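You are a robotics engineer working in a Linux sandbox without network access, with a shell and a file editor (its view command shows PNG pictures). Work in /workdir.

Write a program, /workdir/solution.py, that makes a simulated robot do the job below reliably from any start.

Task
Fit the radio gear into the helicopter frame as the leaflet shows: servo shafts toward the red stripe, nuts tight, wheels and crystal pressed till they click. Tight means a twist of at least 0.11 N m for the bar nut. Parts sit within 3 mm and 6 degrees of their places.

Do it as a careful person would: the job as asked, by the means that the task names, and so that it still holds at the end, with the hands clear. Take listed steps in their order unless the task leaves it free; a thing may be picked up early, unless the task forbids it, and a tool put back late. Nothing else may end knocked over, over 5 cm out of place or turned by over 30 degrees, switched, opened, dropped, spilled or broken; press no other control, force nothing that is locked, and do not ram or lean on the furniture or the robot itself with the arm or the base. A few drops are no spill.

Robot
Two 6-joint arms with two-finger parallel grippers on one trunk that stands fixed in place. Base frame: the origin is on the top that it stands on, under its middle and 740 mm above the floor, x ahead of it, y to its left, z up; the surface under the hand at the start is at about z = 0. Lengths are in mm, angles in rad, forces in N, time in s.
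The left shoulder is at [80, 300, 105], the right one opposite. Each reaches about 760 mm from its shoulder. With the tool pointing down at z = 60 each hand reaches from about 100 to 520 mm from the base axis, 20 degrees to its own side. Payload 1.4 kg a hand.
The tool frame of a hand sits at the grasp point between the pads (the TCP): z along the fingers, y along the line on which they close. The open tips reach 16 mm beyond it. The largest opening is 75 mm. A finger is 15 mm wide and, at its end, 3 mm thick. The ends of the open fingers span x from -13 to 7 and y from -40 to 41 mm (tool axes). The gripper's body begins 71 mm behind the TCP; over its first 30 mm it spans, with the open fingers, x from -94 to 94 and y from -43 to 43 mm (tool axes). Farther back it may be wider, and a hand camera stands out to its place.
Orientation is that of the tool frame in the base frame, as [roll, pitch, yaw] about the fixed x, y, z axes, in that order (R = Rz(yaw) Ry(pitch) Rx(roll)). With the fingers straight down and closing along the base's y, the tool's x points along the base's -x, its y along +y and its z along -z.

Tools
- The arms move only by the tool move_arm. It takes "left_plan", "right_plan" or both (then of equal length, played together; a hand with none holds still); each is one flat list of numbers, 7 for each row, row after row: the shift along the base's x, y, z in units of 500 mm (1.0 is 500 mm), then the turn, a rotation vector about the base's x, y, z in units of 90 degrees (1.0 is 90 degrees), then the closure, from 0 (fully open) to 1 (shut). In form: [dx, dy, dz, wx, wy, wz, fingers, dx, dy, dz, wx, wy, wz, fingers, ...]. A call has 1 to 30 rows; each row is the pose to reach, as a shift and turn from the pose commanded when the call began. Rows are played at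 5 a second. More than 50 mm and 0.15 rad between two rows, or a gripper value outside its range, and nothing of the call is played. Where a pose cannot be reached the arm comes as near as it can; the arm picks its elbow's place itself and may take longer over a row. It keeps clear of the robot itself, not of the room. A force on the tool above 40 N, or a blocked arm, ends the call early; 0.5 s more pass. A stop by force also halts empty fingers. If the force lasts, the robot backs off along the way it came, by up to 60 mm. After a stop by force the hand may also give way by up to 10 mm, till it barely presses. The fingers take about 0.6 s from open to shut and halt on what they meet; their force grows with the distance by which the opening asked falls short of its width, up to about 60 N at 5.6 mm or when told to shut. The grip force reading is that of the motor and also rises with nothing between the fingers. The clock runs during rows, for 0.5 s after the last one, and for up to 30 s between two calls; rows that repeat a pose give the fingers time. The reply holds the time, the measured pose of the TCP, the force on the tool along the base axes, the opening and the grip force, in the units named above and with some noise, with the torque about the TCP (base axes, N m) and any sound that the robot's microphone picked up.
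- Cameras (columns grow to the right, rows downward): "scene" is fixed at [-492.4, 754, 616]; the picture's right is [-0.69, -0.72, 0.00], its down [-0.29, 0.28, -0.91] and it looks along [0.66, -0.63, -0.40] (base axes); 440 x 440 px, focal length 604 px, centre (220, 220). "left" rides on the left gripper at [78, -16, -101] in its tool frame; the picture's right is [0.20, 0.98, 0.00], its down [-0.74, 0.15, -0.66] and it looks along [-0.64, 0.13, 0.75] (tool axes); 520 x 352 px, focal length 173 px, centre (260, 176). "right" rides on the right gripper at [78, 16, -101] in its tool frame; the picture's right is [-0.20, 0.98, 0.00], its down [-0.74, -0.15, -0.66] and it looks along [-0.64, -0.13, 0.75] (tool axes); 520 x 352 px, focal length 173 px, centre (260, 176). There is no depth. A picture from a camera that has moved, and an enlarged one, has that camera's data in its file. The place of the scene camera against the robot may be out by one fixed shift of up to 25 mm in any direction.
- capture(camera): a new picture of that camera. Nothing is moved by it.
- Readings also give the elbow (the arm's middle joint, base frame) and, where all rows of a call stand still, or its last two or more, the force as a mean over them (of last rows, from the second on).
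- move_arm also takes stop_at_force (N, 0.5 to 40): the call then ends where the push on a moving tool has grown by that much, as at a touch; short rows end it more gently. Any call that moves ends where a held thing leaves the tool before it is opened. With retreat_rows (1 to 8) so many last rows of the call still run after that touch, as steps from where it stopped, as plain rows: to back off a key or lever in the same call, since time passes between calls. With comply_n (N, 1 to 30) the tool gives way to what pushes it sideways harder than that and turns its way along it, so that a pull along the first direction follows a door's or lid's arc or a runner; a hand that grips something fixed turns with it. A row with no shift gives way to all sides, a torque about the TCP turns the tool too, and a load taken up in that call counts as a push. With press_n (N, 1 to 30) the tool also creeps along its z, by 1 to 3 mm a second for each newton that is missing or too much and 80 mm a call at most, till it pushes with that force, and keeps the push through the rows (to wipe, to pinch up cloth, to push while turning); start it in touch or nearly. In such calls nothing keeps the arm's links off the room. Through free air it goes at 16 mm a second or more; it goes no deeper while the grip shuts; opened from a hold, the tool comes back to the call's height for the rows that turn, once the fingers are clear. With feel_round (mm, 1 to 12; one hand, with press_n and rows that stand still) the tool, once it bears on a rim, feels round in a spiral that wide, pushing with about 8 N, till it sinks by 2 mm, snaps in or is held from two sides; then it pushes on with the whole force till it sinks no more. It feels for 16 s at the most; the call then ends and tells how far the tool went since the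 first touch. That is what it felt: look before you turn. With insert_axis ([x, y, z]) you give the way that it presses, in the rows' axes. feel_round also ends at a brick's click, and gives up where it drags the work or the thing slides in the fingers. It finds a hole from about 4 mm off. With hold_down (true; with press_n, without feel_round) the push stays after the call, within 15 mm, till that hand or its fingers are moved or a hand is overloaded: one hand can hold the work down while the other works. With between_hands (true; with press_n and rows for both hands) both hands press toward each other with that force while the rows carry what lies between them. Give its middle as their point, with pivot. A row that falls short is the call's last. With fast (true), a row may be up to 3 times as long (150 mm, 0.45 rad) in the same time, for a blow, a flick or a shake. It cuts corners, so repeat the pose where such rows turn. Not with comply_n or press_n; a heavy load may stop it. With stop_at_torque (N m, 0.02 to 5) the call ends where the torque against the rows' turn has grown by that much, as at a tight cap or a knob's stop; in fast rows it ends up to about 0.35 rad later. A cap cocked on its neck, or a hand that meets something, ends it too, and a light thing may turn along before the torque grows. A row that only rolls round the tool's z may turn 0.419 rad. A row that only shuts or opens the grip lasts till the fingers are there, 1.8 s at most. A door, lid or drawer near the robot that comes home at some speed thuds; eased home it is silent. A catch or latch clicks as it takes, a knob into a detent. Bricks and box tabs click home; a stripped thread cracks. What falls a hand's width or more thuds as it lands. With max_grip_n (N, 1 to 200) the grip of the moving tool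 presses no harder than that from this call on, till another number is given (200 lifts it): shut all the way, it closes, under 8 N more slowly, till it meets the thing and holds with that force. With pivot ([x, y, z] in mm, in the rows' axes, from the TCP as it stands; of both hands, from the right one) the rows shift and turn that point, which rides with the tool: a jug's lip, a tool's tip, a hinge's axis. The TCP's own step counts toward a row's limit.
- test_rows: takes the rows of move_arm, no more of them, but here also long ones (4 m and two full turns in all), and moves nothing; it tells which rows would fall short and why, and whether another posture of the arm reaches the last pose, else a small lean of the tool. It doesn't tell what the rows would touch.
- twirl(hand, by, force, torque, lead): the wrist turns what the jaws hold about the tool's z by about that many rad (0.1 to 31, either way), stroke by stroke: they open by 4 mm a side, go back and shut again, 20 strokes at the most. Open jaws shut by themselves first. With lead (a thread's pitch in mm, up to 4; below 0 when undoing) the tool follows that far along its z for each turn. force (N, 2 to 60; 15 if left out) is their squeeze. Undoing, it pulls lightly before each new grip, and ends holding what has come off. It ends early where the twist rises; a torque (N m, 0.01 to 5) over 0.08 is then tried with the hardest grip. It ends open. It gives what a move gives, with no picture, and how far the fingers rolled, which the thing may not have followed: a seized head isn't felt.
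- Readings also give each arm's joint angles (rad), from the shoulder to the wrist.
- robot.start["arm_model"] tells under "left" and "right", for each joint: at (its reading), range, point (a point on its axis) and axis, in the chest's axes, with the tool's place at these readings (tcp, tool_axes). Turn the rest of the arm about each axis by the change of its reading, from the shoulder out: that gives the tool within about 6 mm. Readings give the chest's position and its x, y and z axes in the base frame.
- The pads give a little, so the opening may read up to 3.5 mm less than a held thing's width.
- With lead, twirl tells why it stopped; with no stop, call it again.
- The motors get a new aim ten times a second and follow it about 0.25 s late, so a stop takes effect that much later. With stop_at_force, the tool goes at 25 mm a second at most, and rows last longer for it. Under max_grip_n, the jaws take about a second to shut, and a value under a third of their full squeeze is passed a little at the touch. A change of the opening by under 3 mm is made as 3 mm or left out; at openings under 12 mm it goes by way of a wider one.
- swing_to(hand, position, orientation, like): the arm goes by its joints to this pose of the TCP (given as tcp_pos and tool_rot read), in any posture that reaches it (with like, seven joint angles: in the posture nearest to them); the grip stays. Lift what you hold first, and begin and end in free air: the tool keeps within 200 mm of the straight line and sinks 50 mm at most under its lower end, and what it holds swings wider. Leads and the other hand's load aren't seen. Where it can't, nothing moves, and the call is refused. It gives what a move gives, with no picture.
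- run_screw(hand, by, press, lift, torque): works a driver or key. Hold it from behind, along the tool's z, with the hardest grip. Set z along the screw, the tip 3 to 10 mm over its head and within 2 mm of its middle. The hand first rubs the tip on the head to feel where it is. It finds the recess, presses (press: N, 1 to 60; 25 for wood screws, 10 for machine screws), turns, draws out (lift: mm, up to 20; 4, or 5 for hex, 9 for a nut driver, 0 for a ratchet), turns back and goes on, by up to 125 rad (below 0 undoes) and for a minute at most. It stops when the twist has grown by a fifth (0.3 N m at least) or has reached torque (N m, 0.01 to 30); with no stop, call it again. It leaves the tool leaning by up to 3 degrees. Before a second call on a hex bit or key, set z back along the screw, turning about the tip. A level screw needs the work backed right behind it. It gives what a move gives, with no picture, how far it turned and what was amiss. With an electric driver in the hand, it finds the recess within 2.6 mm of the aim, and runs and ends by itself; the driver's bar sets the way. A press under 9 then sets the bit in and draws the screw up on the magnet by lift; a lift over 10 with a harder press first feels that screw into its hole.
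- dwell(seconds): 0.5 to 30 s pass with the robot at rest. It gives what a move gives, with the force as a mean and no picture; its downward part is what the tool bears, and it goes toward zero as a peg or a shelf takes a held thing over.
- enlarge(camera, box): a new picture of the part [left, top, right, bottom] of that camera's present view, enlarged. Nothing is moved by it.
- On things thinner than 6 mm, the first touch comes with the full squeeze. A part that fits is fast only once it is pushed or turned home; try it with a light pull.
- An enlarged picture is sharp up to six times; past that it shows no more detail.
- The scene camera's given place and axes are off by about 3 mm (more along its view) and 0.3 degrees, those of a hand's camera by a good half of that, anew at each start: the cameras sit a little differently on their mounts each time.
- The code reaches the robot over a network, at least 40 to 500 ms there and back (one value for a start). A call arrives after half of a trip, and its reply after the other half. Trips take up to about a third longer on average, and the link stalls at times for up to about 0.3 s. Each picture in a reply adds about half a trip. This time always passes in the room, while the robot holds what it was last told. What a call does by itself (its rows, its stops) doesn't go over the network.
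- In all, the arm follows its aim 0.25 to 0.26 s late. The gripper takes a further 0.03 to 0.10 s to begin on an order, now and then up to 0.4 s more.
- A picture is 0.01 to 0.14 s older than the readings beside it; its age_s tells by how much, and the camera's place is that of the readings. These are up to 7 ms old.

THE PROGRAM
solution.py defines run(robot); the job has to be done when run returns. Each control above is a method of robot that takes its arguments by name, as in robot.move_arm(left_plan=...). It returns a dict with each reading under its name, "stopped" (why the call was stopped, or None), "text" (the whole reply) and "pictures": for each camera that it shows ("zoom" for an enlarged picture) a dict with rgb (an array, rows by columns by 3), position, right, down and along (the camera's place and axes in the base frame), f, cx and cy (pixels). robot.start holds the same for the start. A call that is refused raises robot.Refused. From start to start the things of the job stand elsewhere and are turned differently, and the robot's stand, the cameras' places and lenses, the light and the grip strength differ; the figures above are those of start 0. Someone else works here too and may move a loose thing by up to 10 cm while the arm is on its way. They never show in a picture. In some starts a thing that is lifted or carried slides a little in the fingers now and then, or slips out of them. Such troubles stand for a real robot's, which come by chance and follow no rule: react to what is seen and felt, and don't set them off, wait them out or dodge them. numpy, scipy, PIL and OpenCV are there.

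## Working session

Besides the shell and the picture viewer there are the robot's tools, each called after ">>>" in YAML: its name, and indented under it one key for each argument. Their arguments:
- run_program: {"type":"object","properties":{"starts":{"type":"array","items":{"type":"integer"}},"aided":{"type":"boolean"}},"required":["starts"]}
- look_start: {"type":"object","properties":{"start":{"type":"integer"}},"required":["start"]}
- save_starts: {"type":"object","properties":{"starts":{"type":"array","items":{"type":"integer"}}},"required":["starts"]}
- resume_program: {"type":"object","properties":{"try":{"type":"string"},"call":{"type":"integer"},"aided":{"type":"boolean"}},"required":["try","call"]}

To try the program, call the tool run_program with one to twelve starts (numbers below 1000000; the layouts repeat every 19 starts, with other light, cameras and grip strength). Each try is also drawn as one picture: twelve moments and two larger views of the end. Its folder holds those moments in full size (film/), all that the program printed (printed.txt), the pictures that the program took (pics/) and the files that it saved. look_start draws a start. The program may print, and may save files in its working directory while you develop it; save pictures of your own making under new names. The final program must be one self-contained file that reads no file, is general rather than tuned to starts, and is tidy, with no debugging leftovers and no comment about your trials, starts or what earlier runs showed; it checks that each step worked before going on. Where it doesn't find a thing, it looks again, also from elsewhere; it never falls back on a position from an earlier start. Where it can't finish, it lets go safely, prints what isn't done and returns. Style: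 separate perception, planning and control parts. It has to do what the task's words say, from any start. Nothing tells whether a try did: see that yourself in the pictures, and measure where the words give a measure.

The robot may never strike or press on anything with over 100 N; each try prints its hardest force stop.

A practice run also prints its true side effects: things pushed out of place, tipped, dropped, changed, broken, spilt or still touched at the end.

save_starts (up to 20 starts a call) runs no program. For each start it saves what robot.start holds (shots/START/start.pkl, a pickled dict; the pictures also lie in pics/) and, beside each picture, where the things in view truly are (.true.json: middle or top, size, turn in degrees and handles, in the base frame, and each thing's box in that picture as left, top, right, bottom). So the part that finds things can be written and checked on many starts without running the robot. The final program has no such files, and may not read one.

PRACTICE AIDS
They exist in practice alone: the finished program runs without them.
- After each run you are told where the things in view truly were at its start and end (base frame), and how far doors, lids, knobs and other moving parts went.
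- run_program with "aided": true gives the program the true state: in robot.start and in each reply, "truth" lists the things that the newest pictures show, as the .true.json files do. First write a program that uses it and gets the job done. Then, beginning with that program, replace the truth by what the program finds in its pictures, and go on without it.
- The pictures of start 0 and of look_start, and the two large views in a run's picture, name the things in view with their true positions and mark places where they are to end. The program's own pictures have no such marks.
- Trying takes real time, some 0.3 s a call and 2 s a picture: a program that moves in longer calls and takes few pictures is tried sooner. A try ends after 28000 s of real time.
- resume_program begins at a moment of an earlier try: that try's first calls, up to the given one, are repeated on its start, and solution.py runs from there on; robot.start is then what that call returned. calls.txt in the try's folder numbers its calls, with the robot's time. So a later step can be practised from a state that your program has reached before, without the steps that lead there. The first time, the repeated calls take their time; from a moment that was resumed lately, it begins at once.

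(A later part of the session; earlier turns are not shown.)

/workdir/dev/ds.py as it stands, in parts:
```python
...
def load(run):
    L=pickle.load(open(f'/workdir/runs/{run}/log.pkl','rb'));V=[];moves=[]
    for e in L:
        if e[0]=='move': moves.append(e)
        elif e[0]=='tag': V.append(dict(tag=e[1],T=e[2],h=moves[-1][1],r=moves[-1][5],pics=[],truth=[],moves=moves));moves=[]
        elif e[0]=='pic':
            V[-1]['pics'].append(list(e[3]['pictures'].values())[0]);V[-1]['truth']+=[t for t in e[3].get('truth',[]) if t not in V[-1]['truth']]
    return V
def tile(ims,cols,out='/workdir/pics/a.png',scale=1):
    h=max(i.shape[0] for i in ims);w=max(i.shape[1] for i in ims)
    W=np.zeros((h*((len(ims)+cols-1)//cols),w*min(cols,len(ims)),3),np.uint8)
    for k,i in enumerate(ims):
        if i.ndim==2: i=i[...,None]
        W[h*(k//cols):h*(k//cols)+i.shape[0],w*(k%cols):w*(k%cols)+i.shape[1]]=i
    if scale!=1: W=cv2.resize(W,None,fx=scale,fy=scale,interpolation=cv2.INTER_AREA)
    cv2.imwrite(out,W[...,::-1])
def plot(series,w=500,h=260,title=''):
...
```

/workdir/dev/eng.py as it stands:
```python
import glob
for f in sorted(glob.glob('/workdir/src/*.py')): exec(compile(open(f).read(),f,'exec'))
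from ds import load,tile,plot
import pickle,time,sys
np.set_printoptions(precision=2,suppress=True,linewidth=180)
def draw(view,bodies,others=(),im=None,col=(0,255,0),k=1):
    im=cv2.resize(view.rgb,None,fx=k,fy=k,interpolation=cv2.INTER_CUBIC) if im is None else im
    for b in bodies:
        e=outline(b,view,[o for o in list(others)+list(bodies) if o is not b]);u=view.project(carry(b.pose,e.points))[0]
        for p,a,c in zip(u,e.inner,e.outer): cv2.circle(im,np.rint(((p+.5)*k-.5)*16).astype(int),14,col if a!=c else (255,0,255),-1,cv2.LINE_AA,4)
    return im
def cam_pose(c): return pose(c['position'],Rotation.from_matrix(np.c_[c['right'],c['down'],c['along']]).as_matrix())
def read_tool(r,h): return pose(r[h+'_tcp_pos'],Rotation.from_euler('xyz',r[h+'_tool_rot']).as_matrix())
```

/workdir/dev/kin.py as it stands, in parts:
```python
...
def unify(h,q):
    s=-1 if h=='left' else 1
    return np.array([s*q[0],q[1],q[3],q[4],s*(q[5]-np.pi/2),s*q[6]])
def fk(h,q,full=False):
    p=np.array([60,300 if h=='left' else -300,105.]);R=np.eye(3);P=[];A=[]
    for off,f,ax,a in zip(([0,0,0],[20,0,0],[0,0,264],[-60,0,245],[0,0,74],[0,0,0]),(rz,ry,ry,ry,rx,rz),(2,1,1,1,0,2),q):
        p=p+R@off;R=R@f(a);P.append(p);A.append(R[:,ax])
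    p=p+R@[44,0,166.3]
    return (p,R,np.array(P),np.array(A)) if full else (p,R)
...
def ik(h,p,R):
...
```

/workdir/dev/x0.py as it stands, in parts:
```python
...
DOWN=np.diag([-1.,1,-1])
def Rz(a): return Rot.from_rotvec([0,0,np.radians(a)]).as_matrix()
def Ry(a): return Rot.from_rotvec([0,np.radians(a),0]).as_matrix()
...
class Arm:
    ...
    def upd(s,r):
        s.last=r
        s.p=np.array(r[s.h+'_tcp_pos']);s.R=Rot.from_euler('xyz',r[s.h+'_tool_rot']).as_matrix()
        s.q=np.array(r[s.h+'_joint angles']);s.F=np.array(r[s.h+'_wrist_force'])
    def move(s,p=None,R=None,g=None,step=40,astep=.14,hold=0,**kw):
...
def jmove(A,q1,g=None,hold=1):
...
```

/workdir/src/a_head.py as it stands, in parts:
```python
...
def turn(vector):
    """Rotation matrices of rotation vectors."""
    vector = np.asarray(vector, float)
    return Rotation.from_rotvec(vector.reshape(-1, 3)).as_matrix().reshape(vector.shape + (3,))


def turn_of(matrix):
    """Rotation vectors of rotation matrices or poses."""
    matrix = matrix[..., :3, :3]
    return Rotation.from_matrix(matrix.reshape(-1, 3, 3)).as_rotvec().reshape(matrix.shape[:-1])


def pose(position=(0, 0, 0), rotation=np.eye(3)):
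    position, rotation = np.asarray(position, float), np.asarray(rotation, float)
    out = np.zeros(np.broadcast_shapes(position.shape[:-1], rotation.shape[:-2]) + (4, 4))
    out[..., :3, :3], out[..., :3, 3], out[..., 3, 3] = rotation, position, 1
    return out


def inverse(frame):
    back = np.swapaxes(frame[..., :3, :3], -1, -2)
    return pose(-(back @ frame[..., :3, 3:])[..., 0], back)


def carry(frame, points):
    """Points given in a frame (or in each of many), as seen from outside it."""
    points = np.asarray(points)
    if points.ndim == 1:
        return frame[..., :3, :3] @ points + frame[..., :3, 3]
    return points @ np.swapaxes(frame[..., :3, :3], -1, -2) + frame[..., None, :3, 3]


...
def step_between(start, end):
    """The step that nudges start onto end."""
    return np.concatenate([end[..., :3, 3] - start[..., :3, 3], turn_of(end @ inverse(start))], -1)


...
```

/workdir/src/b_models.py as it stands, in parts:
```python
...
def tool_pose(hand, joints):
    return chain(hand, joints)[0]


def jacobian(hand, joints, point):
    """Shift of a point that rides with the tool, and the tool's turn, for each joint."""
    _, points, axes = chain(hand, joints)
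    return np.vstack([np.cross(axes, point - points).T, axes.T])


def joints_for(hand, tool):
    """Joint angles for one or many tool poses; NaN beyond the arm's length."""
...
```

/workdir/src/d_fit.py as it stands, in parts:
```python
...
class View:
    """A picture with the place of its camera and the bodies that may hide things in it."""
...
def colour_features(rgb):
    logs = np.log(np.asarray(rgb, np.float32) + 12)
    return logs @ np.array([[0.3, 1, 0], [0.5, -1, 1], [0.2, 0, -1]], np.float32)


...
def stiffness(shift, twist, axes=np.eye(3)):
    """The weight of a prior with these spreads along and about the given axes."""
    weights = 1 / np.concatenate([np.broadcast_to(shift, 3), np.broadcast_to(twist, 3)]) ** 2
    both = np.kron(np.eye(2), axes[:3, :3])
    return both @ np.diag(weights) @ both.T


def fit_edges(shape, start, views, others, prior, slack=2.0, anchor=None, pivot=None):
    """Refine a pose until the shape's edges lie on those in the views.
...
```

>>> run_program:
  starts: [2,21,40,59,78,97]

```text
start 2: the program ran to its end; ended at 179 s after 125 calls; force stops 0; side effects: none; picture: runs/009_start2/film.png
truly, at the start (base frame, mm): servo middle [477.0, -147.0, 34.0], turned 86.0 degrees; servo middle [301.0, -55.0, 34.0], turned 167.0 degrees; servo middle [370.0, -132.0, 34.0], turned -90.0 degrees; servo middle [292.0, -250.0, 10.0], turned 121.0 degrees; clamp bar middle [305.0, 63.0, 20.0], turned -90.0 degrees; clamp bar middle [177.0, 118.0, 8.0], turned -101.0 degrees; flight battery middle [226.0, 319.0, 27.0], turned 30.0 degrees; silver gyro middle [473.0, 266.0, 29.0], turned -155.0 degrees; red receiver middle [339.0, 212.0, 23.0], turned 2.0 degrees; bar nut middle [344.0, -38.0,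 18.0], turned -101.0 degrees; bar nut middle [277.0, 166.0, 18.0], turned -70.0 degrees; servo wheel middle [300.0, -167.0, 17.0], turned -90.0 degrees; receiver crystal middle [334.0, 134.0, 15.0], turned 35.0 degrees; orange t-shirt middle [307.0, -376.0, 37.0], its own corners (two of the hem, then the upper outer ends) [[327.0, -431.0, 3.0], [290.0, -377.0, 1.0], [324.0, -284.0, 1.0], [357.0, -355.0, 1.0]], the middle of its top edge [324.0, -337.0, 53.0], 17% lying open; red tape gun middle [324.0, 459.0, 29.0], turned 2.0 degrees; helicopter frame middle [430.0, 68.0, 45.0], turned -90.0 degrees
truly, at the end (base frame, mm): servo middle [477.0, -147.0, 34.0], turned 86.0 degrees; servo middle [301.0, -55.0, 34.0], turned 167.0 degrees; servo middle [370.0, -132.0, 34.0], turned -90.0 degrees; servo middle [292.0, -250.0, 10.0], turned 121.0 degrees; clamp bar middle [305.0, 63.0, 20.0], turned -90.0 degrees; clamp bar middle [177.0, 118.0, 8.0], turned -101.0 degrees; flight battery middle [226.0, 319.0, 27.0], turned 30.0 degrees; silver gyro middle [473.0, 266.0, 29.0], turned -155.0 degrees; red receiver middle [339.0, 212.0, 23.0], turned 2.0 degrees; bar nut middle [344.0, -38.0, 18.0], turned -101.0 degrees; bar nut middle [277.0, 166.0, 18.0], turned -70.0 degrees; servo wheel middle [300.0, -167.0, 17.0], turned -90.0 degrees; receiver crystal middle [334.0, 134.0, 15.0], turned 35.0 degrees; helicopter frame middle [430.0, 68.0, 45.0], turned -90.0 degrees; radio board middle [360.0, 68.0, 9.0], turned -90.0 degrees; radio leaflet middle [625.0, 68.0, 133.0], turned -90.0 degrees

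start 21: the program ran to its end; ended at 188 s after 125 calls; force stops 0; side effects: radio frame is still touched; picture: runs/009_start21/film.png
truly, at the start (base frame, mm): servo middle [477.0, -147.0, 34.0], turned 86.0 degrees; servo middle [301.0, -55.0, 34.0], turned 167.0 degrees; servo middle [370.0, -132.0, 34.0], turned -90.0 degrees; servo middle [292.0, -250.0, 10.0], turned 121.0 degrees; clamp bar middle [305.0, 63.0, 20.0], turned -90.0 degrees; clamp bar middle [177.0, 118.0, 8.0], turned -101.0 degrees; flight battery middle [226.0, 319.0, 27.0], turned 30.0 degrees; silver gyro middle [473.0, 266.0, 29.0], turned -155.0 degrees; red receiver middle [339.0, 212.0, 23.0], turned 2.0 degrees; bar nut middle [344.0, -38.0, 18.0], turned -101.0 degrees; bar nut middle [277.0, 166.0, 18.0], turned -70.0 degrees; servo wheel middle [300.0, -167.0, 17.0], turned -90.0 degrees; servo wheel middle [93.0, -138.0, 5.0], turned 21.0 degrees; receiver crystal middle [334.0, 134.0, 15.0], turned 35.0 degrees; orange t-shirt middle [307.0, -376.0, 37.0], its own corners (two of the hem, then the upper outer ends) [[327.0, -431.0, 3.0], [290.0, -377.0, 1.0], [324.0, -284.0, 1.0], [357.0, -355.0, 1.0]], the middle of its top edge [324.0, -337.0, 53.0], 17% lying open; red tape gun middle [324.0, 459.0, 29.0], turned 2.0 degrees
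truly, at the end (base frame, mm): servo middle [477.0, -147.0, 33.0], turned 86.0 degrees; servo middle [301.0, -55.0, 33.0], turned 167.0 degrees; servo middle [370.0, -132.0, 33.0], turned -90.0 degrees; servo middle [292.0, -250.0, 10.0], turned 121.0 degrees; clamp bar middle [305.0, 63.0, 20.0], turned -90.0 degrees; clamp bar middle [177.0, 118.0, 8.0], turned -101.0 degrees; flight battery middle [226.0, 319.0, 26.0], turned 30.0 degrees; silver gyro middle [473.0, 266.0, 29.0], turned -155.0 degrees; red receiver middle [339.0, 212.0, 23.0], turned 2.0 degrees; bar nut middle [344.0, -38.0, 17.0], turned -101.0 degrees; bar nut middle [277.0, 166.0, 17.0], turned -70.0 degrees; servo wheel middle [300.0, -167.0, 17.0], turned -90.0 degrees; receiver crystal middle [334.0, 134.0, 15.0], turned 36.0 degrees; helicopter frame middle [430.0, 68.0, 45.0], turned -90.0 degrees; radio board middle [360.0, 68.0, 9.0], turned -90.0 degrees; radio leaflet middle [625.0, 68.0, 133.0], turned -90.0 degrees

start 40: the program ran to its end; ended at 217 s after 125 calls; force stops 0; side effects: radio frame is still touched; picture: runs/009_start40/film.png
truly, at the start (base frame, mm): servo middle [477.0, -147.0, 34.0], turned 86.0 degrees; servo middle [301.0, -55.0, 34.0], turned 167.0 degrees; servo middle [370.0, -132.0, 34.0], turned -90.0 degrees; servo middle [292.0, -250.0, 10.0], turned 121.0 degrees; clamp bar middle [305.0, 63.0, 20.0], turned -90.0 degrees; clamp bar middle [177.0, 118.0, 8.0], turned -101.0 degrees; flight battery middle [226.0, 319.0, 27.0], turned 30.0 degrees; silver gyro middle [473.0, 266.0, 29.0], turned -155.0 degrees; red receiver middle [339.0, 212.0, 23.0], turned 2.0 degrees; bar nut middle [344.0, -38.0, 18.0],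 turned -101.0 degrees; bar nut middle [277.0, 166.0, 18.0], turned -70.0 degrees; servo wheel middle [300.0, -112.0, 17.0], turned -90.0 degrees; servo wheel middle [300.0, -167.0, 17.0], turned -90.0 degrees; servo wheel middle [133.0, -2.0, 5.0], turned -116.0 degrees; servo wheel middle [93.0, -138.0, 5.0], turned 21.0 degrees; receiver crystal middle [334.0, 134.0, 15.0], turned 35.0 degrees
truly, at the end (base frame, mm): servo middle [477.0, -147.0, 33.0], turned 86.0 degrees; servo middle [301.0, -55.0, 33.0], turned 167.0 degrees; servo middle [370.0, -132.0, 33.0], turned -90.0 degrees; servo middle [292.0, -250.0, 10.0], turned 121.0 degrees; clamp bar middle [305.0, 63.0, 20.0], turned -90.0 degrees; clamp bar middle [177.0, 118.0, 8.0], turned -101.0 degrees; flight battery middle [226.0, 319.0, 26.0], turned 30.0 degrees; silver gyro middle [473.0, 266.0, 29.0], turned -155.0 degrees; red receiver middle [339.0, 212.0, 23.0], turned 3.0 degrees; bar nut middle [344.0, -38.0, 17.0], turned -101.0 degrees; bar nut middle [277.0, 166.0, 17.0], turned -70.0 degrees; servo wheel middle [300.0, -112.0, 17.0], turned -90.0 degrees; servo wheel middle [300.0, -167.0, 17.0], turned -90.0 degrees; servo wheel middle [133.0, -2.0, 5.0], turned -116.0 degrees; servo wheel middle [93.0, -138.0, 5.0], turned 21.0 degrees; receiver crystal middle [334.0, 134.0, 15.0], turned 36.0 degrees

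start 59: the program ran to its end; ended at 203 s after 125 calls; force stops 0; side effects: none; picture: runs/009_start59/film.png
truly, at the start (base frame, mm): servo middle [477.0, -147.0, 34.0], turned 86.0 degrees; servo middle [301.0, -55.0, 34.0], turned 167.0 degrees; servo middle [370.0, -132.0, 34.0], turned -90.0 degrees; servo middle [292.0, -250.0, 10.0], turned 121.0 degrees; clamp bar middle [305.0, 63.0, 20.0], turned -90.0 degrees; clamp bar middle [177.0, 118.0, 8.0], turned -101.0 degrees; flight battery middle [226.0, 319.0, 27.0], turned 30.0 degrees; silver gyro middle [473.0, 266.0, 29.0], turned -155.0 degrees; red receiver middle [339.0, 212.0, 23.0], turned 2.0 degrees; bar nut middle [344.0, -38.0, 18.0], turned -101.0 degrees; bar nut middle [277.0, 166.0, 18.0], turned -70.0 degrees; servo wheel middle [300.0, -112.0, 17.0], turned -90.0 degrees; servo wheel middle [300.0, -167.0, 17.0], turned -90.0 degrees; servo wheel middle [133.0, -2.0, 5.0], turned -116.0 degrees; servo wheel middle [93.0, -138.0, 5.0], turned 21.0 degrees; receiver crystal middle [334.0, 134.0, 15.0], turned 35.0 degrees
truly, at the end (base frame, mm): servo middle [477.0, -147.0, 34.0], turned 86.0 degrees; servo middle [301.0, -55.0, 34.0], turned 167.0 degrees; servo middle [370.0, -132.0, 34.0], turned -90.0 degrees; clamp bar middle [305.0, 63.0, 20.0], turned -90.0 degrees; clamp bar middle [177.0, 118.0, 8.0], turned -101.0 degrees; flight battery middle [226.0, 319.0, 27.0], turned 30.0 degrees; silver gyro middle [473.0, 266.0, 29.0], turned -155.0 degrees; red receiver middle [339.0, 212.0, 23.0], turned 2.0 degrees; bar nut middle [344.0, -38.0, 18.0], turned -101.0 degrees; bar nut middle [277.0, 166.0, 18.0], turned -70.0 degrees; servo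 wheel middle [300.0, -112.0, 17.0], turned -90.0 degrees; servo wheel middle [300.0, -167.0, 17.0], turned -90.0 degrees; servo wheel middle [133.0, -2.0, 5.0], turned -116.0 degrees; servo wheel middle [93.0, -138.0, 5.0], turned 21.0 degrees; receiver crystal middle [334.0, 134.0, 15.0], turned 35.0 degrees; helicopter frame middle [430.0, 68.0, 45.0], turned -90.0 degrees

start 78: the program ran to its end; ended at 220 s after 125 calls; force stops 0; side effects: none; picture: runs/009_start78/film.png
truly, at the start (base frame, mm): servo middle [477.0, -147.0, 34.0], turned 86.0 degrees; servo middle [301.0, -55.0, 34.0], turned 167.0 degrees; servo middle [370.0, -132.0, 34.0], turned -90.0 degrees; servo middle [292.0, -250.0, 10.0], turned 121.0 degrees; clamp bar middle [305.0, 63.0, 20.0], turned -90.0 degrees; clamp bar middle [177.0, 118.0, 8.0], turned -101.0 degrees; flight battery middle [226.0, 319.0, 27.0], turned 30.0 degrees; silver gyro middle [473.0, 266.0, 29.0], turned -155.0 degrees; red receiver middle [339.0, 212.0, 23.0], turned 2.0 degrees; bar nut middle [277.0, 166.0, 18.0], turned -70.0 degrees; servo wheel middle [133.0, -2.0, 5.0], turned -116.0 degrees; servo wheel middle [93.0, -138.0, 5.0], turned 21.0 degrees; receiver crystal middle [334.0, 134.0, 15.0], turned 35.0 degrees; orange t-shirt middle [307.0, -376.0, 37.0], its own corners (two of the hem, then the upper outer ends) [[327.0, -431.0, 3.0], [290.0, -377.0, 1.0], [324.0, -284.0, 1.0], [357.0, -355.0, 1.0]], the middle of its top edge [324.0, -337.0, 53.0], 17% lying open; red tape gun middle [324.0, 459.0, 29.0], turned 2.0 degrees; helicopter frame middle [430.0, 68.0, 45.0], turned -90.0 degrees
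truly, at the end (base frame, mm): servo middle [477.0, -147.0, 34.0], turned 86.0 degrees; servo middle [370.0, -132.0, 34.0], turned -90.0 degrees; servo middle [292.0, -250.0, 10.0], turned 121.0 degrees; clamp bar middle [305.0, 63.0, 20.0], turned -90.0 degrees; clamp bar middle [177.0, 118.0, 8.0], turned -101.0 degrees; flight battery middle [226.0, 319.0, 27.0], turned 30.0 degrees; silver gyro middle [473.0, 266.0, 29.0], turned -155.0 degrees; red receiver middle [339.0, 212.0, 23.0], turned 2.0 degrees; bar nut middle [277.0, 166.0, 18.0], turned -70.0 degrees; servo wheel middle [300.0, -167.0, 17.0], turned -90.0 degrees; servo wheel middle [133.0, -2.0, 5.0], turned -116.0 degrees; servo wheel middle [93.0, -138.0, 5.0], turned 21.0 degrees; receiver crystal middle [334.0, 134.0, 15.0], turned 35.0 degrees; helicopter frame middle [430.0, 68.0, 45.0], turned -90.0 degrees; radio board middle [360.0, 68.0, 9.0], turned -90.0 degrees; radio leaflet middle [625.0, 68.0, 133.0], turned -90.0 degrees

start 97: the program ran to its end; ended at 193 s after 125 calls; force stops 0; side effects: none; picture: runs/009_start97/film.png
truly, at the start (base frame, mm): servo middle [477.0, -147.0, 34.0], turned 86.0 degrees; servo middle [301.0, -55.0, 34.0], turned 167.0 degrees; servo middle [370.0, -132.0, 34.0], turned -90.0 degrees; servo middle [292.0, -250.0, 10.0], turned 121.0 degrees; clamp bar middle [305.0, 63.0, 20.0], turned -90.0 degrees; clamp bar middle [177.0, 118.0, 8.0], turned -101.0 degrees; flight battery middle [226.0, 319.0, 27.0], turned 30.0 degrees; silver gyro middle [473.0, 266.0, 29.0], turned -155.0 degrees; red receiver middle [339.0, 212.0, 23.0], turned 2.0 degrees; bar nut middle [344.0, -38.0, 18.0], turned -101.0 degrees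; bar nut middle [277.0, 166.0, 18.0], turned -70.0 degrees; servo wheel middle [300.0, -112.0, 17.0], turned -90.0 degrees; servo wheel middle [300.0, -167.0, 17.0], turned -90.0 degrees; servo wheel middle [133.0, -2.0, 5.0], turned -116.0 degrees; receiver crystal middle [334.0, 134.0, 15.0], turned 35.0 degrees; orange t-shirt middle [307.0, -376.0, 37.0], its own corners (two of the hem, then the upper outer ends) [[327.0, -431.0, 3.0], [290.0, -377.0, 1.0], [324.0, -284.0, 1.0], [357.0, -355.0, 1.0]], the middle of its top edge [324.0, -337.0, 53.0], 17% lying open
truly, at the end (base frame, mm): servo middle [477.0, -147.0, 34.0], turned 86.0 degrees; servo middle [301.0, -55.0, 34.0], turned 167.0 degrees; servo middle [370.0, -132.0, 34.0], turned -90.0 degrees; servo middle [292.0, -250.0, 10.0], turned 121.0 degrees; clamp bar middle [305.0, 63.0, 20.0], turned -90.0 degrees; clamp bar middle [177.0, 118.0, 8.0], turned -101.0 degrees; flight battery middle [226.0, 319.0, 27.0], turned 30.0 degrees; silver gyro middle [473.0, 266.0, 29.0], turned -155.0 degrees; red receiver middle [339.0, 212.0, 23.0], turned 2.0 degrees; bar nut middle [344.0, -38.0, 18.0], turned -101.0 degrees; bar nut middle [277.0, 166.0, 18.0], turned -70.0 degrees; servo wheel middle [300.0, -112.0, 17.0], turned -90.0 degrees; servo wheel middle [300.0, -167.0, 17.0], turned -90.0 degrees; servo wheel middle [133.0, -2.0, 5.0], turned -116.0 degrees; receiver crystal middle [334.0, 134.0, 15.0], turned 35.0 degrees; helicopter frame middle [430.0, 68.0, 45.0], turned -90.0 degrees
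```

```bash
cd /workdir/dev && cat > h1.py <<'E'
from eng import *
mc=colour_features([140,150,160]);h='right';out={}
for j,n in enumerate((2,21,40,59,78,97)):
    V=load('009_start%d'%n);M=np.mean([inverse(read_tool(v['r'],h))@cam_pose(v['pics'][0]) for v in V],0);M=pose(M[:3,3],turn(turn_of(M)))
    F=None;rows=[]
    for v in V:
        cam=cam_pose(v['pics'][0]);w=View(v['pics'][0],cam,mc)
        if F is None:
            c=[fit_edges(FRAME,cam@pose((0,0,0),turn(np.array([a,b,0])*DEG))@inverse(cam)@pose([430,68,0]),[w],[],stiffness(8,.03),5) for a in(-8,-4,0,4,8) for b in(-6,-3,0,3,6)]
            F=max(c,key=lambda f:f.support).pose
        f=fit_edges(FRAME,F,[w],[],stiffness(5,.03),2);F=f.pose
        m=v['moves'][-1];r=v['r']
        rows.append(dict(tag=v['tag'],d=v['T'],q=joints_for(h,cam@inverse(M)),qr=joints_for(h,read_tool(r,h)),c=joints_for(h,pose(m[2],m[3])),F=F,cam=cam,sup=f.support,t=r['time_s'],W=np.r_[r.get(h+'_mean force',r[h+'_wrist_force']),r[h+'_moment']],W0=np.r_[r[h+'_wrist_force'],r[h+'_moment']],M=M))
    out[j]=rows;print(j,np.mean([r['sup'] for r in rows]),rows[0]['q'])
pickle.dump(out,open('play.pkl','wb'))
E
python3 h1.py; cat > h2.py <<'E'
from eng import *
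out=pickle.load(open('play.pkl','rb'));ims=[];h='right'
for j,R in out.items():
    R=R[:52]
    q=np.array([r['q'] for r in R]);c=np.array([r['c'] for r in R]);t=np.array([r['t'] for r in R])
    pt=np.array([0,-80,52.]);P0=carry(R[0]['F'],pt);J=jacobian(h,q[0],P0)
    e=np.array([-step_between(R[0]['F']@pose(pt),r['F']@pose(pt)) for r in R]);W=np.r_[1,1,1,60,60,60]
    a=(e*W)@(J[:,j]*W)/((J[:,j]*W)**2).sum()*1e3
    tau=np.array([jacobian(h,r['q'],tool_pose(h,r['q'])[:3,3]).T@(r['W0']*np.r_[[1e-3]*3,1,1,1]) for r in R])
    lag=(c-q)[:,j]*1e3;k=np.polyfit(lag,tau[:,j],1);print(j,'kp',k[0]*1e3,'zero at',-k[1]/k[0],'res mrad',np.std(tau[:,j]-np.polyval(k,lag))/k[0])
    dq=np.diff(q[:,j])*1e3/np.diff(t);ok=np.array([r['tag']=='creep' for r in R[1:]]);print('  creep',np.c_[lag[1:][ok],dq[ok]][[1,3,5,8,10,12]].round(3).tolist())
    ims+=[plot([np.c_[(q[:,j]-q[0,j])*1e3,a]],title='j%d true-read vs read'%(j+1)),plot([a,lag/10],title='true-read, lag/10')]
    R=out[j][51:];print('  break',[(round(r['d']*1e3),round((r['q'][j]-p['q'][j])*1e3,1)) for p,r in zip(R,R[1:])])
tile(ims,4,scale=.9)
E
python3 h2.py
```

```text
0 0.5618367058959807 [0.73 0.53 1.24 0.96 0.13 0.31]
1 0.5597274555127192 [0.7  0.56 1.24 0.96 0.13 0.31]
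2 0.5040358127077051 [0.69 0.53 1.27 0.96 0.13 0.3 ]
3 0.6565472531567788 [0.7  0.52 1.24 1.   0.13 0.31]
4 0.6771940713706713 [0.7  0.53 1.23 0.97 0.15 0.3 ]
5 0.6370684679199748 [0.7  0.53 1.23 0.96 0.13 0.34]
0 kp -19.444370002996436 zero at 2.71381140636286 res mrad -11.62211508548859
  creep [[-5.501, -0.412], [-3.833, -0.768], [-3.904, -0.761], [4.671, 0.401], [6.134, 0.126], [7.228, 0.086]]
  break [(8, np.float64(4.9)), (8, np.float64(1.3)), (9, np.float64(1.5)), (10, np.float64(0.4)), (10, np.float64(3.6)), (11, np.float64(4.2)), (12, np.float64(6.7)), (13, np.float64(5.7))]
1 kp -4.1804301089084905 zero at -31.280303759918503 res mrad -61.04129248018118
  creep [[-20.272, -0.247], [-18.362, -0.144], [-19.279, -0.092], [20.219, 0.248], [18.668, 0.218], [19.135, 0.115]]
  break [(22, np.float64(2.4)), (24, np.float64(0.2)), (26, np.float64(0.6)), (28, np.float64(6.3)), (30, np.float64(8.6)), (32, np.float64(10.6)), (34, np.float64(11.8)), (36, np.float64(0.5))]
2 kp -63.28333409341262 zero at -3.867364734683916 res mrad -8.291170147335537
  creep [[-12.418, -0.289], [-11.89, -0.365], [-9.546, -0.316], [6.27, 4.384], [23.79, 1.17], [21.629, 1.044]]
  break [(23, np.float64(14.0)), (25, np.float64(11.6)), (27, np.float64(10.0)), (29, np.float64(9.1)), (32, np.float64(8.5)), (34, np.float64(6.4)), (36, np.float64(2.6)), (38, np.float64(8.5))]
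3 kp -9.61821342770982 zero at -26.762585808688698 res mrad -22.824422228004742
  creep [[-14.836, -0.029], [-15.389, -0.065], [-14.063, -0.069], [13.734, 0.032], [17.084, -0.028], [11.04, -0.058]]
  break [(16, np.float64(0.8)), (18, np.float64(12.5)), (20, np.float64(13.8)), (21, np.float64(13.4)), (22, np.float64(10.8)), (24, np.float64(10.9)), (26, np.float64(8.5)), (27, np.float64(6.7))]
4 kp -1.5785727943374996 zero at -1.1958367310261866 res mrad -48.21950150971099
  creep [[-13.297, 0.083], [-13.916, -0.018], [-13.751, 0.04], [13.342, 0.053], [15.38, 0.019], [13.862, 0.005]]
  break [(15, np.float64(3.3)), (17, np.float64(5.8)), (18, np.float64(0.2)), (20, np.float64(5.5)), (21, np.float64(5.1)), (22, np.float64(5.2)), (24, np.float64(9.2)), (25, np.float64(4.9))]
5 kp -1.5121688786939902 zero at -0.44794794329439147 res mrad -24.78920240059478
  creep [[-14.074, -0.078], [-10.834, -0.978], [-14.164, -0.083], [13.813, 0.034], [13.137, 0.106], [9.859, 1.181]]
  break [(16, np.float64(7.8)), (18, np.float64(8.1)), (20, np.float64(7.3)), (21, np.float64(9.5)), (22, np.float64(10.8)), (24, np.float64(18.0)), (26, np.float64(17.5)), (27, np.float64(17.6))]
```

View /workdir/pics/a.png

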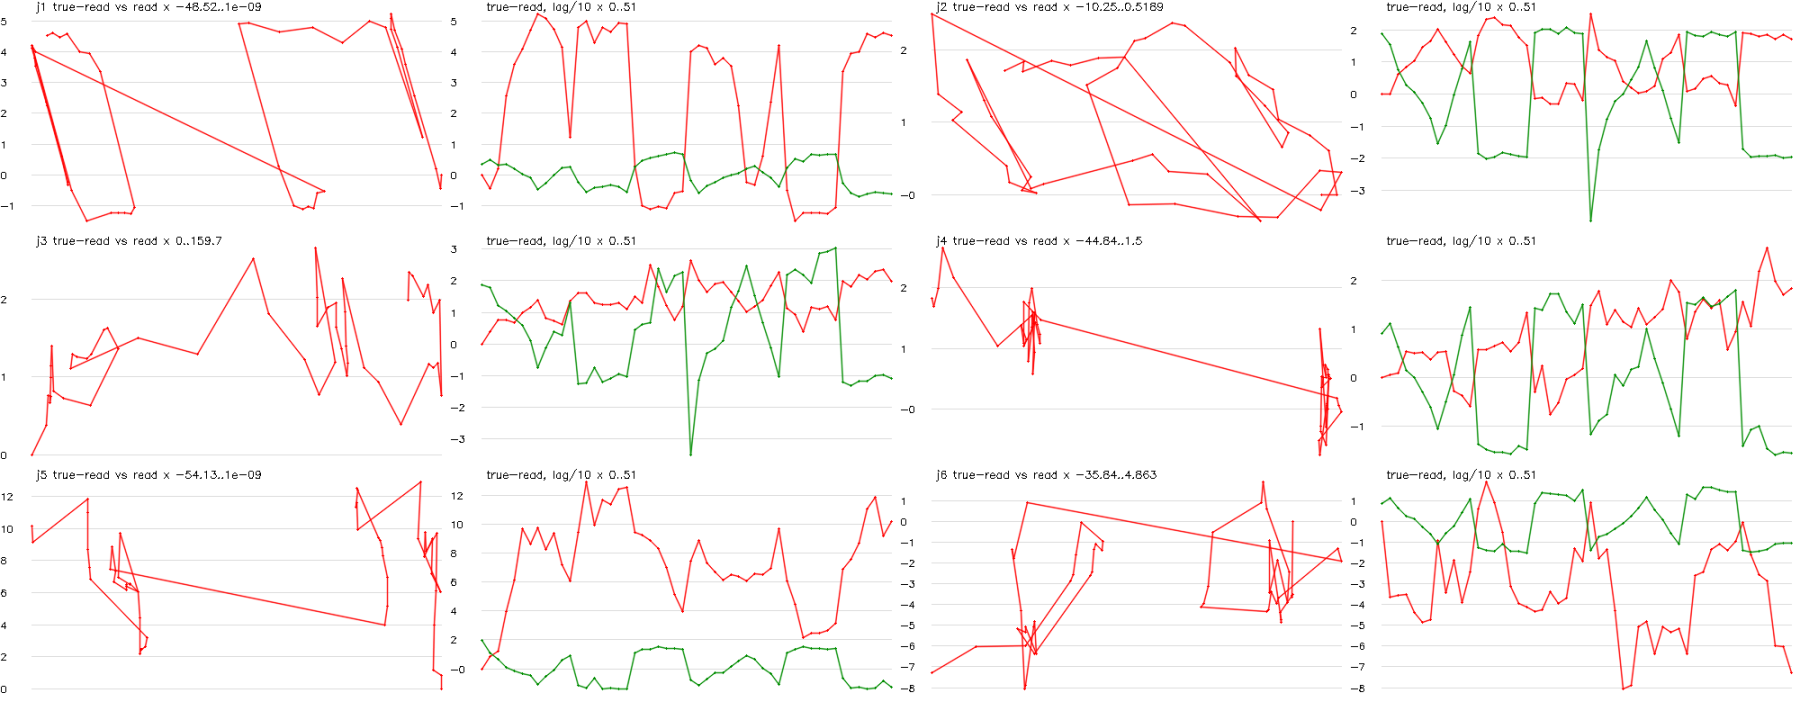

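```bash
cd /workdir && cat > dev/x2.py <<'E'
def play(A,Q,g=None,**kw):
    rows=[];g=A.g if g is None else g
    for q in Q:
        pp,RR=fk(A.h,q);rows+=list((pp-A.cp)/500)+list(Rot.from_matrix(RR@A.cR.T).as_rotvec()/(np.pi/2))+[g]
    r=A.r.move_arm(**{A.h+'_plan':[float(x) for x in rows]},**kw);A.cp,A.cR=pp,RR;A.upd(r);return r
def run(robot):
    A=Arm(robot,'right');B=Arm(robot,'left');rng=np.random.default_rng(1)
    for a,y in((A,-300),(B,300)): a.move([350,y,190],Ry(-25)@DOWN)
    jmove(B,ik('left',np.array([260,380,220.]),Rz(20)@Ry(-35)@DOWN))
    q0=ik('right',np.array([400,-10,160.]),Rz(20)@Ry(-25)@DOWN);jmove(A,q0)
    b=np.array([7,20,21,15,14,15])*1e-3;out=[]
    for name,amp,n,pause in (('a',.025,1,1),('b',.025,3,1),('c',.025,6,1),('d',.05,2,1),('e',.015,2,1),('f',.025,1,0)):
        for s in (np.array([1,1,-1,1,1,1]),-np.array([1,1,-1,1,1,1])):
            for k in range(7):
                t=q0+rng.normal(size=6)*.003;lo=t-s*(amp+b);hi=t+s*b
                r=play(A,[lo]*(1+pause)+[lo+(hi-lo)*(i+1)/n for i in range(n)]+[hi]*2,fast=True)
                out.append((name,s[0],hi,r))
    pickle.dump(out,open('rep.pkl','wb'))
E
cat dev/x0.py dev/kin.py dev/x2.py > solution.py
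```

```text
(no output)
```

>>> run_program:
  starts: [3,4]

```text
start 3: the program ran to its end; ended at 172 s after 88 calls; force stops 0; side effects: none; picture: runs/010_start3/film.png
truly, at the start (base frame, mm): servo middle [457.0, -145.0, 34.0], turned 93.0 degrees; servo middle [505.0, -211.0, 34.0], turned 28.0 degrees; servo middle [370.0, -132.0, 34.0], turned -90.0 degrees; servo middle [383.0, -182.0, 34.0], turned 57.0 degrees; clamp bar middle [305.0, 63.0, 20.0], turned -90.0 degrees; clamp bar middle [245.0, 109.0, 20.0], turned 91.0 degrees; flight battery middle [237.0, 332.0, 27.0], turned 169.0 degrees; silver gyro middle [460.0, 278.0, 29.0], turned -90.0 degrees; red receiver middle [377.0, 256.0, 23.0], turned -102.0 degrees; bar nut middle [345.0, 163.0, 18.0], turned 0.0 degrees; bar nut middle [109.0, -165.0, 6.0], turned -73.0 degrees; servo wheel middle [286.0, -211.0, 17.0], turned 119.0 degrees; servo wheel middle [159.0, -78.0, 5.0], turned 12.0 degrees; servo wheel middle [135.0, 46.0, 5.0], turned 159.0 degrees; receiver crystal middle [333.0, 279.0, 15.0], turned 70.0 degrees; orange t-shirt middle [307.0, -376.0, 37.0], its own corners (two of the hem, then the upper outer ends) [[327.0, -431.0, 3.0], [290.0, -377.0, 1.0], [325.0, -284.0, 1.0], [357.0, -355.0, 1.0]], the middle of its top edge [324.0, -337.0, 53.0], 17% lying open
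truly, at the end (base frame, mm): servo middle [457.0, -145.0, 34.0], turned 93.0 degrees; servo middle [505.0, -211.0, 34.0], turned 28.0 degrees; servo middle [370.0, -132.0, 34.0], turned -90.0 degrees; servo middle [383.0, -182.0, 34.0], turned 57.0 degrees; clamp bar middle [305.0, 63.0, 20.0], turned -90.0 degrees; clamp bar middle [245.0, 109.0, 20.0], turned 91.0 degrees; flight battery middle [237.0, 332.0, 27.0], turned 169.0 degrees; silver gyro middle [460.0, 278.0, 29.0], turned -90.0 degrees; red receiver middle [377.0, 256.0, 23.0], turned -102.0 degrees; bar nut middle [345.0, 163.0, 18.0], turned 0.0 degrees; bar nut middle [109.0, -165.0, 6.0], turned -73.0 degrees; servo wheel middle [286.0, -211.0, 17.0], turned 119.0 degrees; servo wheel middle [159.0, -78.0, 5.0], turned 12.0 degrees; servo wheel middle [135.0, 46.0, 5.0], turned 159.0 degrees; receiver crystal middle [333.0, 279.0, 15.0], turned 70.0 degrees; helicopter frame middle [430.0, 68.0, 45.0], turned -90.0 degrees

start 4: the program ran to its end; ended at 191 s after 88 calls; force stops 0; side effects: none; picture: runs/010_start4/film.png
truly, at the start (base frame, mm): servo middle [457.0, -110.0, 34.0], turned 89.0 degrees; servo middle [466.0, -162.0, 34.0], turned 138.0 degrees; servo middle [370.0, -132.0, 34.0], turned -90.0 degrees; servo middle [370.0, -192.0, 34.0], turned -90.0 degrees; clamp bar middle [320.0, 95.0, 20.0], turned -94.0 degrees; clamp bar middle [164.0, 111.0, 15.0], turned 14.0 degrees; flight battery middle [221.0, 332.0, 27.0], turned 52.0 degrees; silver gyro middle [460.0, 278.0, 29.0], turned -90.0 degrees; red receiver middle [337.0, 253.0, 23.0], turned 85.0 degrees; bar nut middle [307.0, -34.0, 18.0], turned -93.0 degrees; bar nut middle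 [200.0, -139.0, 6.0], turned -165.0 degrees; servo wheel middle [300.0, -112.0, 17.0], turned -90.0 degrees; servo wheel middle [311.0, -199.0, 17.0], turned -155.0 degrees; servo wheel middle [213.0, 52.0, 17.0], turned 89.0 degrees; servo wheel middle [214.0, -39.0, 17.0], turned 16.0 degrees; receiver crystal middle [345.0, 215.0, 15.0], turned -90.0 degrees
truly, at the end (base frame, mm): servo middle [457.0, -110.0, 34.0], turned 89.0 degrees; servo middle [466.0, -162.0, 34.0], turned 138.0 degrees; servo middle [370.0, -132.0, 34.0], turned -90.0 degrees; servo middle [370.0, -192.0, 34.0], turned -90.0 degrees; clamp bar middle [320.0, 95.0, 20.0], turned -94.0 degrees; clamp bar middle [164.0, 111.0, 15.0], turned 14.0 degrees; flight battery middle [221.0, 332.0, 27.0], turned 52.0 degrees; silver gyro middle [460.0, 278.0, 29.0], turned -90.0 degrees; red receiver middle [337.0, 253.0, 23.0], turned 85.0 degrees; bar nut middle [200.0, -139.0, 6.0], turned -165.0 degrees; servo wheel middle [311.0, -199.0, 17.0], turned -155.0 degrees; servo wheel middle [213.0, 52.0, 17.0], turned 89.0 degrees; servo wheel middle [214.0, -39.0, 17.0], turned 16.0 degrees; receiver crystal middle [345.0, 215.0, 15.0], turned -90.0 degrees; helicopter frame middle [430.0, 68.0, 45.0], turned -90.0 degrees; radio board middle [360.0, 68.0, 9.0], turned -90.0 degrees
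```

```bash
cd /workdir/dev && cat > h3.py <<'E'
from eng import *
h='right'
for n in (3,4):
    O=pickle.load(open('../runs/010_start%d/rep.pkl'%n,'rb'))
    for name in 'abcdef':
        for s in (1,-1):
            R=[o for o in O if o[0]==name and o[1]==s][1:]
            lag=np.array([o[2]-joints_for(h,read_tool(o[3],h)) for o in R])*1e3
            e=np.array([tool_pose(h,o[2])[:3,3]-o[3][h+'_tcp_pos'] for o in R])
            print(n,name,'%2d'%s,lag.mean(0).round(1),lag.std(0).round(1),e.std(0),round(R[-1][3]['time_s']-R[-2][3]['time_s'],1))
E
python3 h3.py
```

```text
3 a  1 [  7.1  20.6 -14.6  16.   14.4  11.4] [0.7 2.7 5.5 3.7 2.4 1.3] [0.28 0.26 0.52] 1.7
3 a -1 [ -7.9 -28.2   9.1 -16.7 -11.2  -8. ] [1.6 1.4 3.2 1.8 3.8 1.3] [0.23 0.56 0.35] 1.7
3 b  1 [  7.9  23.9 -23.3  19.8  16.6  11.9] [1.6 2.1 3.  3.2 3.4 2.6] [0.29 0.25 0.45] 2.1
3 b -1 [ -8.4 -30.7  13.3 -17.4 -11.2 -10.2] [1.9 3.2 5.8 4.1 2.4 1.6] [0.35 0.5  0.55] 2.2
3 c  1 [  8.5  23.4 -21.9  20.   16.   12.4] [1.3 3.2 4.8 4.2 1.9 2.1] [0.33 0.54 0.46] 2.7
3 c -1 [ -9.9 -29.7  11.3 -16.5 -12.8 -10.8] [0.6 3.  3.9 2.5 1.  1.2] [0.21 0.3  0.52] 2.7
3 d  1 [  5.3  20.6 -20.4  18.5  15.9  13.3] [1.8 1.3 2.6 2.4 3.7 1.3] [0.64 0.4  0.42] 1.9
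3 d -1 [ -7.8 -25.3  11.4 -16.1 -15.8 -11.5] [0.6 2.6 2.6 1.8 0.9 1. ] [0.38 0.43 0.87] 1.9
3 e  1 [  7.9  18.6 -18.3  16.3  14.7  10.1] [1.6 2.3 3.2 1.  2.5 1.4] [0.38 0.42 1.64] 1.9
3 e -1 [-10.7 -29.6  12.1 -15.1 -11.9 -10.9] [1.3 2.5 4.5 2.6 1.6 2.2] [0.37 0.51 1.64] 1.8
3 f  1 [  7.7  20.  -24.2  19.9  14.3  10.5] [1.1 2.8 6.1 2.6 1.4 1.3] [0.65 0.56 1.46] 1.4
3 f -1 [-10.9 -28.3  12.1 -14.4 -12.4 -11.4] [0.9 1.6 3.7 4.4 1.7 1.5] [0.56 0.41 0.79] 1.5
4 a  1 [  4.1  26.2 -35.4  22.6  16.    9.2] [2.7 3.4 5.3 3.6 2.1 3.6] [1.23 0.47 1.36] 1.8
4 a -1 [ -3.  -29.3  15.1 -18.1 -12.5  -8.2] [3.3 2.  5.2 4.  2.9 2.9] [1.   0.94 1.14] 1.9
4 b  1 [  4.6  19.5 -15.7  13.6  16.1  11.4] [1.8 3.3 9.3 8.8 1.9 1.1] [0.5  0.6  1.11] 2.3
4 b -1 [ -7.3 -33.4  18.8 -17.9 -12.9  -9.5] [1.5 3.1 6.3 4.9 2.  1.3] [0.43 0.54 0.55] 2.3
4 c  1 [  7.7  23.3 -24.6  17.1  16.9  11.4] [2.9 4.3 8.1 6.5 2.9 0.9] [0.45 0.82 0.87] 2.8
4 c -1 [ -9.1 -29.3  12.1 -15.4 -15.1 -11.5] [1.8 3.4 6.3 4.2 3.  1.7] [0.45 0.46 0.52] 3.0
4 d  1 [  2.4  25.5 -30.2  22.   13.7  10.1] [2.8 3.1 6.3 3.9 0.7 3.2] [1.01 0.85 1.  ] 2.0
4 d -1 [ -4.7 -25.4  11.  -14.8 -15.7  -9.8] [ 2.6  8.6 14.2  6.3  3.3  2.5] [1.63 0.66 1.12] 2.1
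4 e  1 [  6.8  16.6 -20.1  13.6  16.    9.9] [1.2 2.5 8.3 3.8 2.2 1.9] [0.57 0.66 3.34] 2.1
4 e -1 [ -6.7 -28.3  13.2 -14.4 -11.   -8.6] [1.4 2.6 3.7 2.7 1.6 1.3] [0.44 0.64 1.51] 2.1
4 f  1 [  4.7  19.3 -23.7  11.1  14.6   9.1] [ 2.   4.7 12.6  7.4  2.8  2. ] [0.5  1.13 2.07] 1.8
4 f -1 [-10.  -21.7   8.  -14.2 -13.  -13.9] [ 1.2  2.  10.6  6.6  1.1  1.2] [0.34 0.7  2.09] 1.6
```

```bash
cd /workdir/dev && cat > h4.py <<'E'
from eng import *
from kin import unify
h='right'
for n in (3,4):
    O=pickle.load(open('../runs/010_start%d/rep.pkl'%n,'rb'))
    d=np.array([unify(h,o[3][h+'_joint angles'])-joints_for(h,read_tool(o[3],h)) for o in O])*1e3
    print(d.mean(0),d.std(0))
    R=[o for o in O if o[0]=='b' and o[1]==1]
    for o in R: print((o[2]-R[0][2])*1e3,(o[2]-unify(h,o[3][h+'_joint angles']))*1e3,step_between(read_tool(o[3],h),tool_pose(h,o[2]))*[1,1,1,1e3,1e3,1e3])
print(O[20][3]['text'])
E
python3 h4.py
```

```text
[ 0.1   0.02  0.03 -0.11 -0.    0.12] [0.58 0.99 1.72 1.36 0.83 0.96]
[0. 0. 0. 0. 0. 0.] [  6.25  27.71 -26.24  21.95  14.55   8.07] [  0.26   1.36  -4.59 -21.93   9.44  -5.6 ]
[-0.02 -1.27  1.64 -0.77  1.83 -8.16] [  8.23  27.44 -26.61  25.18  16.38  15.92] [ -0.54   1.47  -4.97 -22.65  10.12 -11.86]
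[-3.07 -1.94 -2.36  1.   -3.29  1.18] [  8.18  21.77 -18.6   13.95  18.26  13.26] [ -0.25   1.64  -4.45 -21.13   4.61 -10.97]
[-3.03 -0.03  5.58  1.15 -3.96 -5.95] [  7.22  25.68 -25.67  20.1   16.58  14.13] [  0.26   2.03  -4.15 -17.87   6.16 -11.46]
[ 2.61 -2.37 -0.14  0.44 -1.91  1.15] [  8.86  23.33 -23.39  19.39  16.63   7.23] [  0.02   1.5   -3.98 -21.2    5.17  -5.96]
[-2.55 -2.   -0.22  1.41 -4.44  0.59] [  5.7   19.71 -19.47  14.36  10.11   8.67] [  0.12   1.21  -3.6  -14.77   7.58  -7.07]
[ 1.92 -6.61 -5.48  1.85  6.31 -4.41] [ 10.17  26.09 -26.72  23.8   20.85  12.67] [ -0.42   1.65  -3.83 -24.06   5.76  -9.35]
[ 0.   -0.47  0.52 -0.37 -0.05 -0.02] [0.67 1.07 1.69 1.27 0.88 0.89]
[0. 0. 0. 0. 0. 0.] [  4.25  25.71 -28.24  18.95  14.55  12.07] [  1.66   1.56  -2.59 -14.69   2.4  -12.43]
[-0.02 -1.27  1.64 -0.77  1.83 -8.16] [  3.23  26.44 -29.61  30.18  15.38   8.92] [  0.16  -0.53  -3.67 -24.35   9.51 -11.7 ]
[-3.07 -1.94 -2.36  1.   -3.29  1.18] [  7.18  21.77 -25.6   20.95  18.26  13.26] [  0.25   1.24  -2.55 -20.47   2.72 -10.95]
[-3.03 -0.03  5.58  1.15 -3.96 -5.95] [  1.22  20.68 -20.67  14.1   14.58   9.13] [  1.66   0.03  -3.35 -14.8    3.01 -12.6 ]
[ 2.61 -2.37 -0.14  0.44 -1.91  1.15] [ 3.86 16.33 -5.39  5.39 16.63 11.23] [  0.72   0.3   -5.38 -16.47   2.55 -12.24]
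[-2.55 -2.   -0.22  1.41 -4.44  0.59] [  3.7   18.71 -12.47  11.36  16.11  12.67] [  0.52   0.51  -4.6  -16.68   4.75 -12.31]
[ 1.92 -6.61 -5.48  1.85  6.31 -4.41] [ 5.17 19.09 -7.72  4.8  15.85 12.67] [  0.88   1.05  -5.63 -15.79   4.46 -12.79]
time_s: 51.1
left_tcp_pos: [259.8, 378.5, 222.0]
left_tool_rot: [-3.138, 0.623, -2.782]
left_wrist_force: [-0.2, 0.5, 1.1]
left_mean force: [0.39, -0.08, 0.42]
left_moment: [0.0, 0.0, 0.01]
left_width: 74.9
left_finger_force: 0.1
left_joint angles: [-0.384, -0.541, 0.0, 1.894, 1.166, 1.555, -0.019]
left_elbow: [-47.1, 257.0, 331.0]
right_tcp_pos: [399.3, -8.1, 166.9]
right_tool_rot: [-3.14, 0.45, -2.787]
right_wrist_force: [-3.4, -2.6, -2.3]
right_mean force: [-3.26, -3.1, -2.28]
right_moment: [0.03, -0.02, 0.0]
right_width: 74.9
right_finger_force: 0.0
right_joint angles: [0.738, 0.485, 0.0, 1.065, 1.171, 1.735, 0.349]
right_elbow: [166.2, -204.2, 339.0]
right joints allow a turn about the tool's z of: [1.745, -2.443]
chest position: [0.0, -0.1, 104.9]
chest axes: [[1.0, 0.0, 0.0], [0.0, 1.0, 0.0], [0.0, 0.0, 1.0]]
```

```bash
cd /workdir && sed -n 1,5p dev/x2.py >> dev/x0.py && cat > dev/x3.py <<'E'
def run(robot):
    A=Arm(robot,'right');B=Arm(robot,'left');rng=np.random.default_rng(1)
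    for a,y in((A,-300),(B,300)): a.move([350,y,190],Ry(-25)@DOWN)
    jmove(B,ik('left',np.array([260,380,220.]),Rz(20)@Ry(-35)@DOWN))
    q0=ik('right',np.array([400,-10,160.]),Rz(20)@Ry(-25)@DOWN);jmove(A,q0)
    q0=ik('right',A.p,A.R)-[.003,0,0,0,0,0];out=[];E=np.eye(6)*1e-3
    def rec(name,q,r): out.append((name,q,r,{k:v for k,v in robot.capture(camera='right')['pictures']['right'].items() if k!='rgb'}))
    for k in range(8): rec('same',q0,play(A,[q0]*2))
    for k in range(8): q=q0+E[1]*8*(-1)**k;rec('j2 1row',q,play(A,[q]))
    for k in range(8): q=q0+E[1]*8*(-1)**k;rec('j2 hold',q,play(A,[q]*4))
    for k in range(8): q=q0+E[1]*8*(-1)**k;rec('j2 fast',q,play(A,[q]*4,fast=True))
    for k in range(8): q=q0+E[1]*8*(-1)**k;rec('j2 ramp',q,play(A,[q0+(q-q0)*t for t in np.linspace(-1,1,9)[1:]]+[q]))
    for k in range(16): q=q0+E[0]*(k-8)*.4;rec('j1 stair',q,play(A,[q]*2))
    for k in range(12): q=q0+E[5]*(k-6)*1.;rec('j6 stair',q,play(A,[q]*2))
    for k in range(6):
        q=q0+E[1]*8*(-1)**k;p,R=fk('right',q);r=robot.swing_to(hand='right',position=p.tolist(),orientation=Rot.from_matrix(R).as_euler('xyz').tolist());A.cp,A.cR=p,R;rec('swing',q,r)
    for k in range(4): rec('same2',q0,play(A,[q0]*2))
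    pickle.dump(out,open('rep.pkl','wb'))
E
cat dev/x0.py dev/kin.py dev/x3.py > solution.py; cat > dev/h5.py <<'E'
from eng import *
h='right';O=pickle.load(open('../runs/011_start4/rep.pkl','rb'))
M=np.mean([inverse(read_tool(o[2],h))@cam_pose(o[3]) for o in O],0);M=pose(M[:3,3],turn(turn_of(M)))
Q=np.array([joints_for(h,cam_pose(o[3])@inverse(M)) for o in O]);Q=(Q-Q[0])*1e3
for n in dict.fromkeys(o[0] for o in O):
    k=[i for i,o in enumerate(O) if o[0]==n];print(n,round(O[k[-1]][2]['time_s']-O[k[-2]][2]['time_s'],1))
    for j in (0,4,5): print('  j%d'%(j+1),Q[k,j].round(1))
    print('  F',np.array([O[i][2].get('right_mean force',O[i][2]['right_wrist_force']) for i in k])[:,0].round(1))
E
```

```text
(no output)
```

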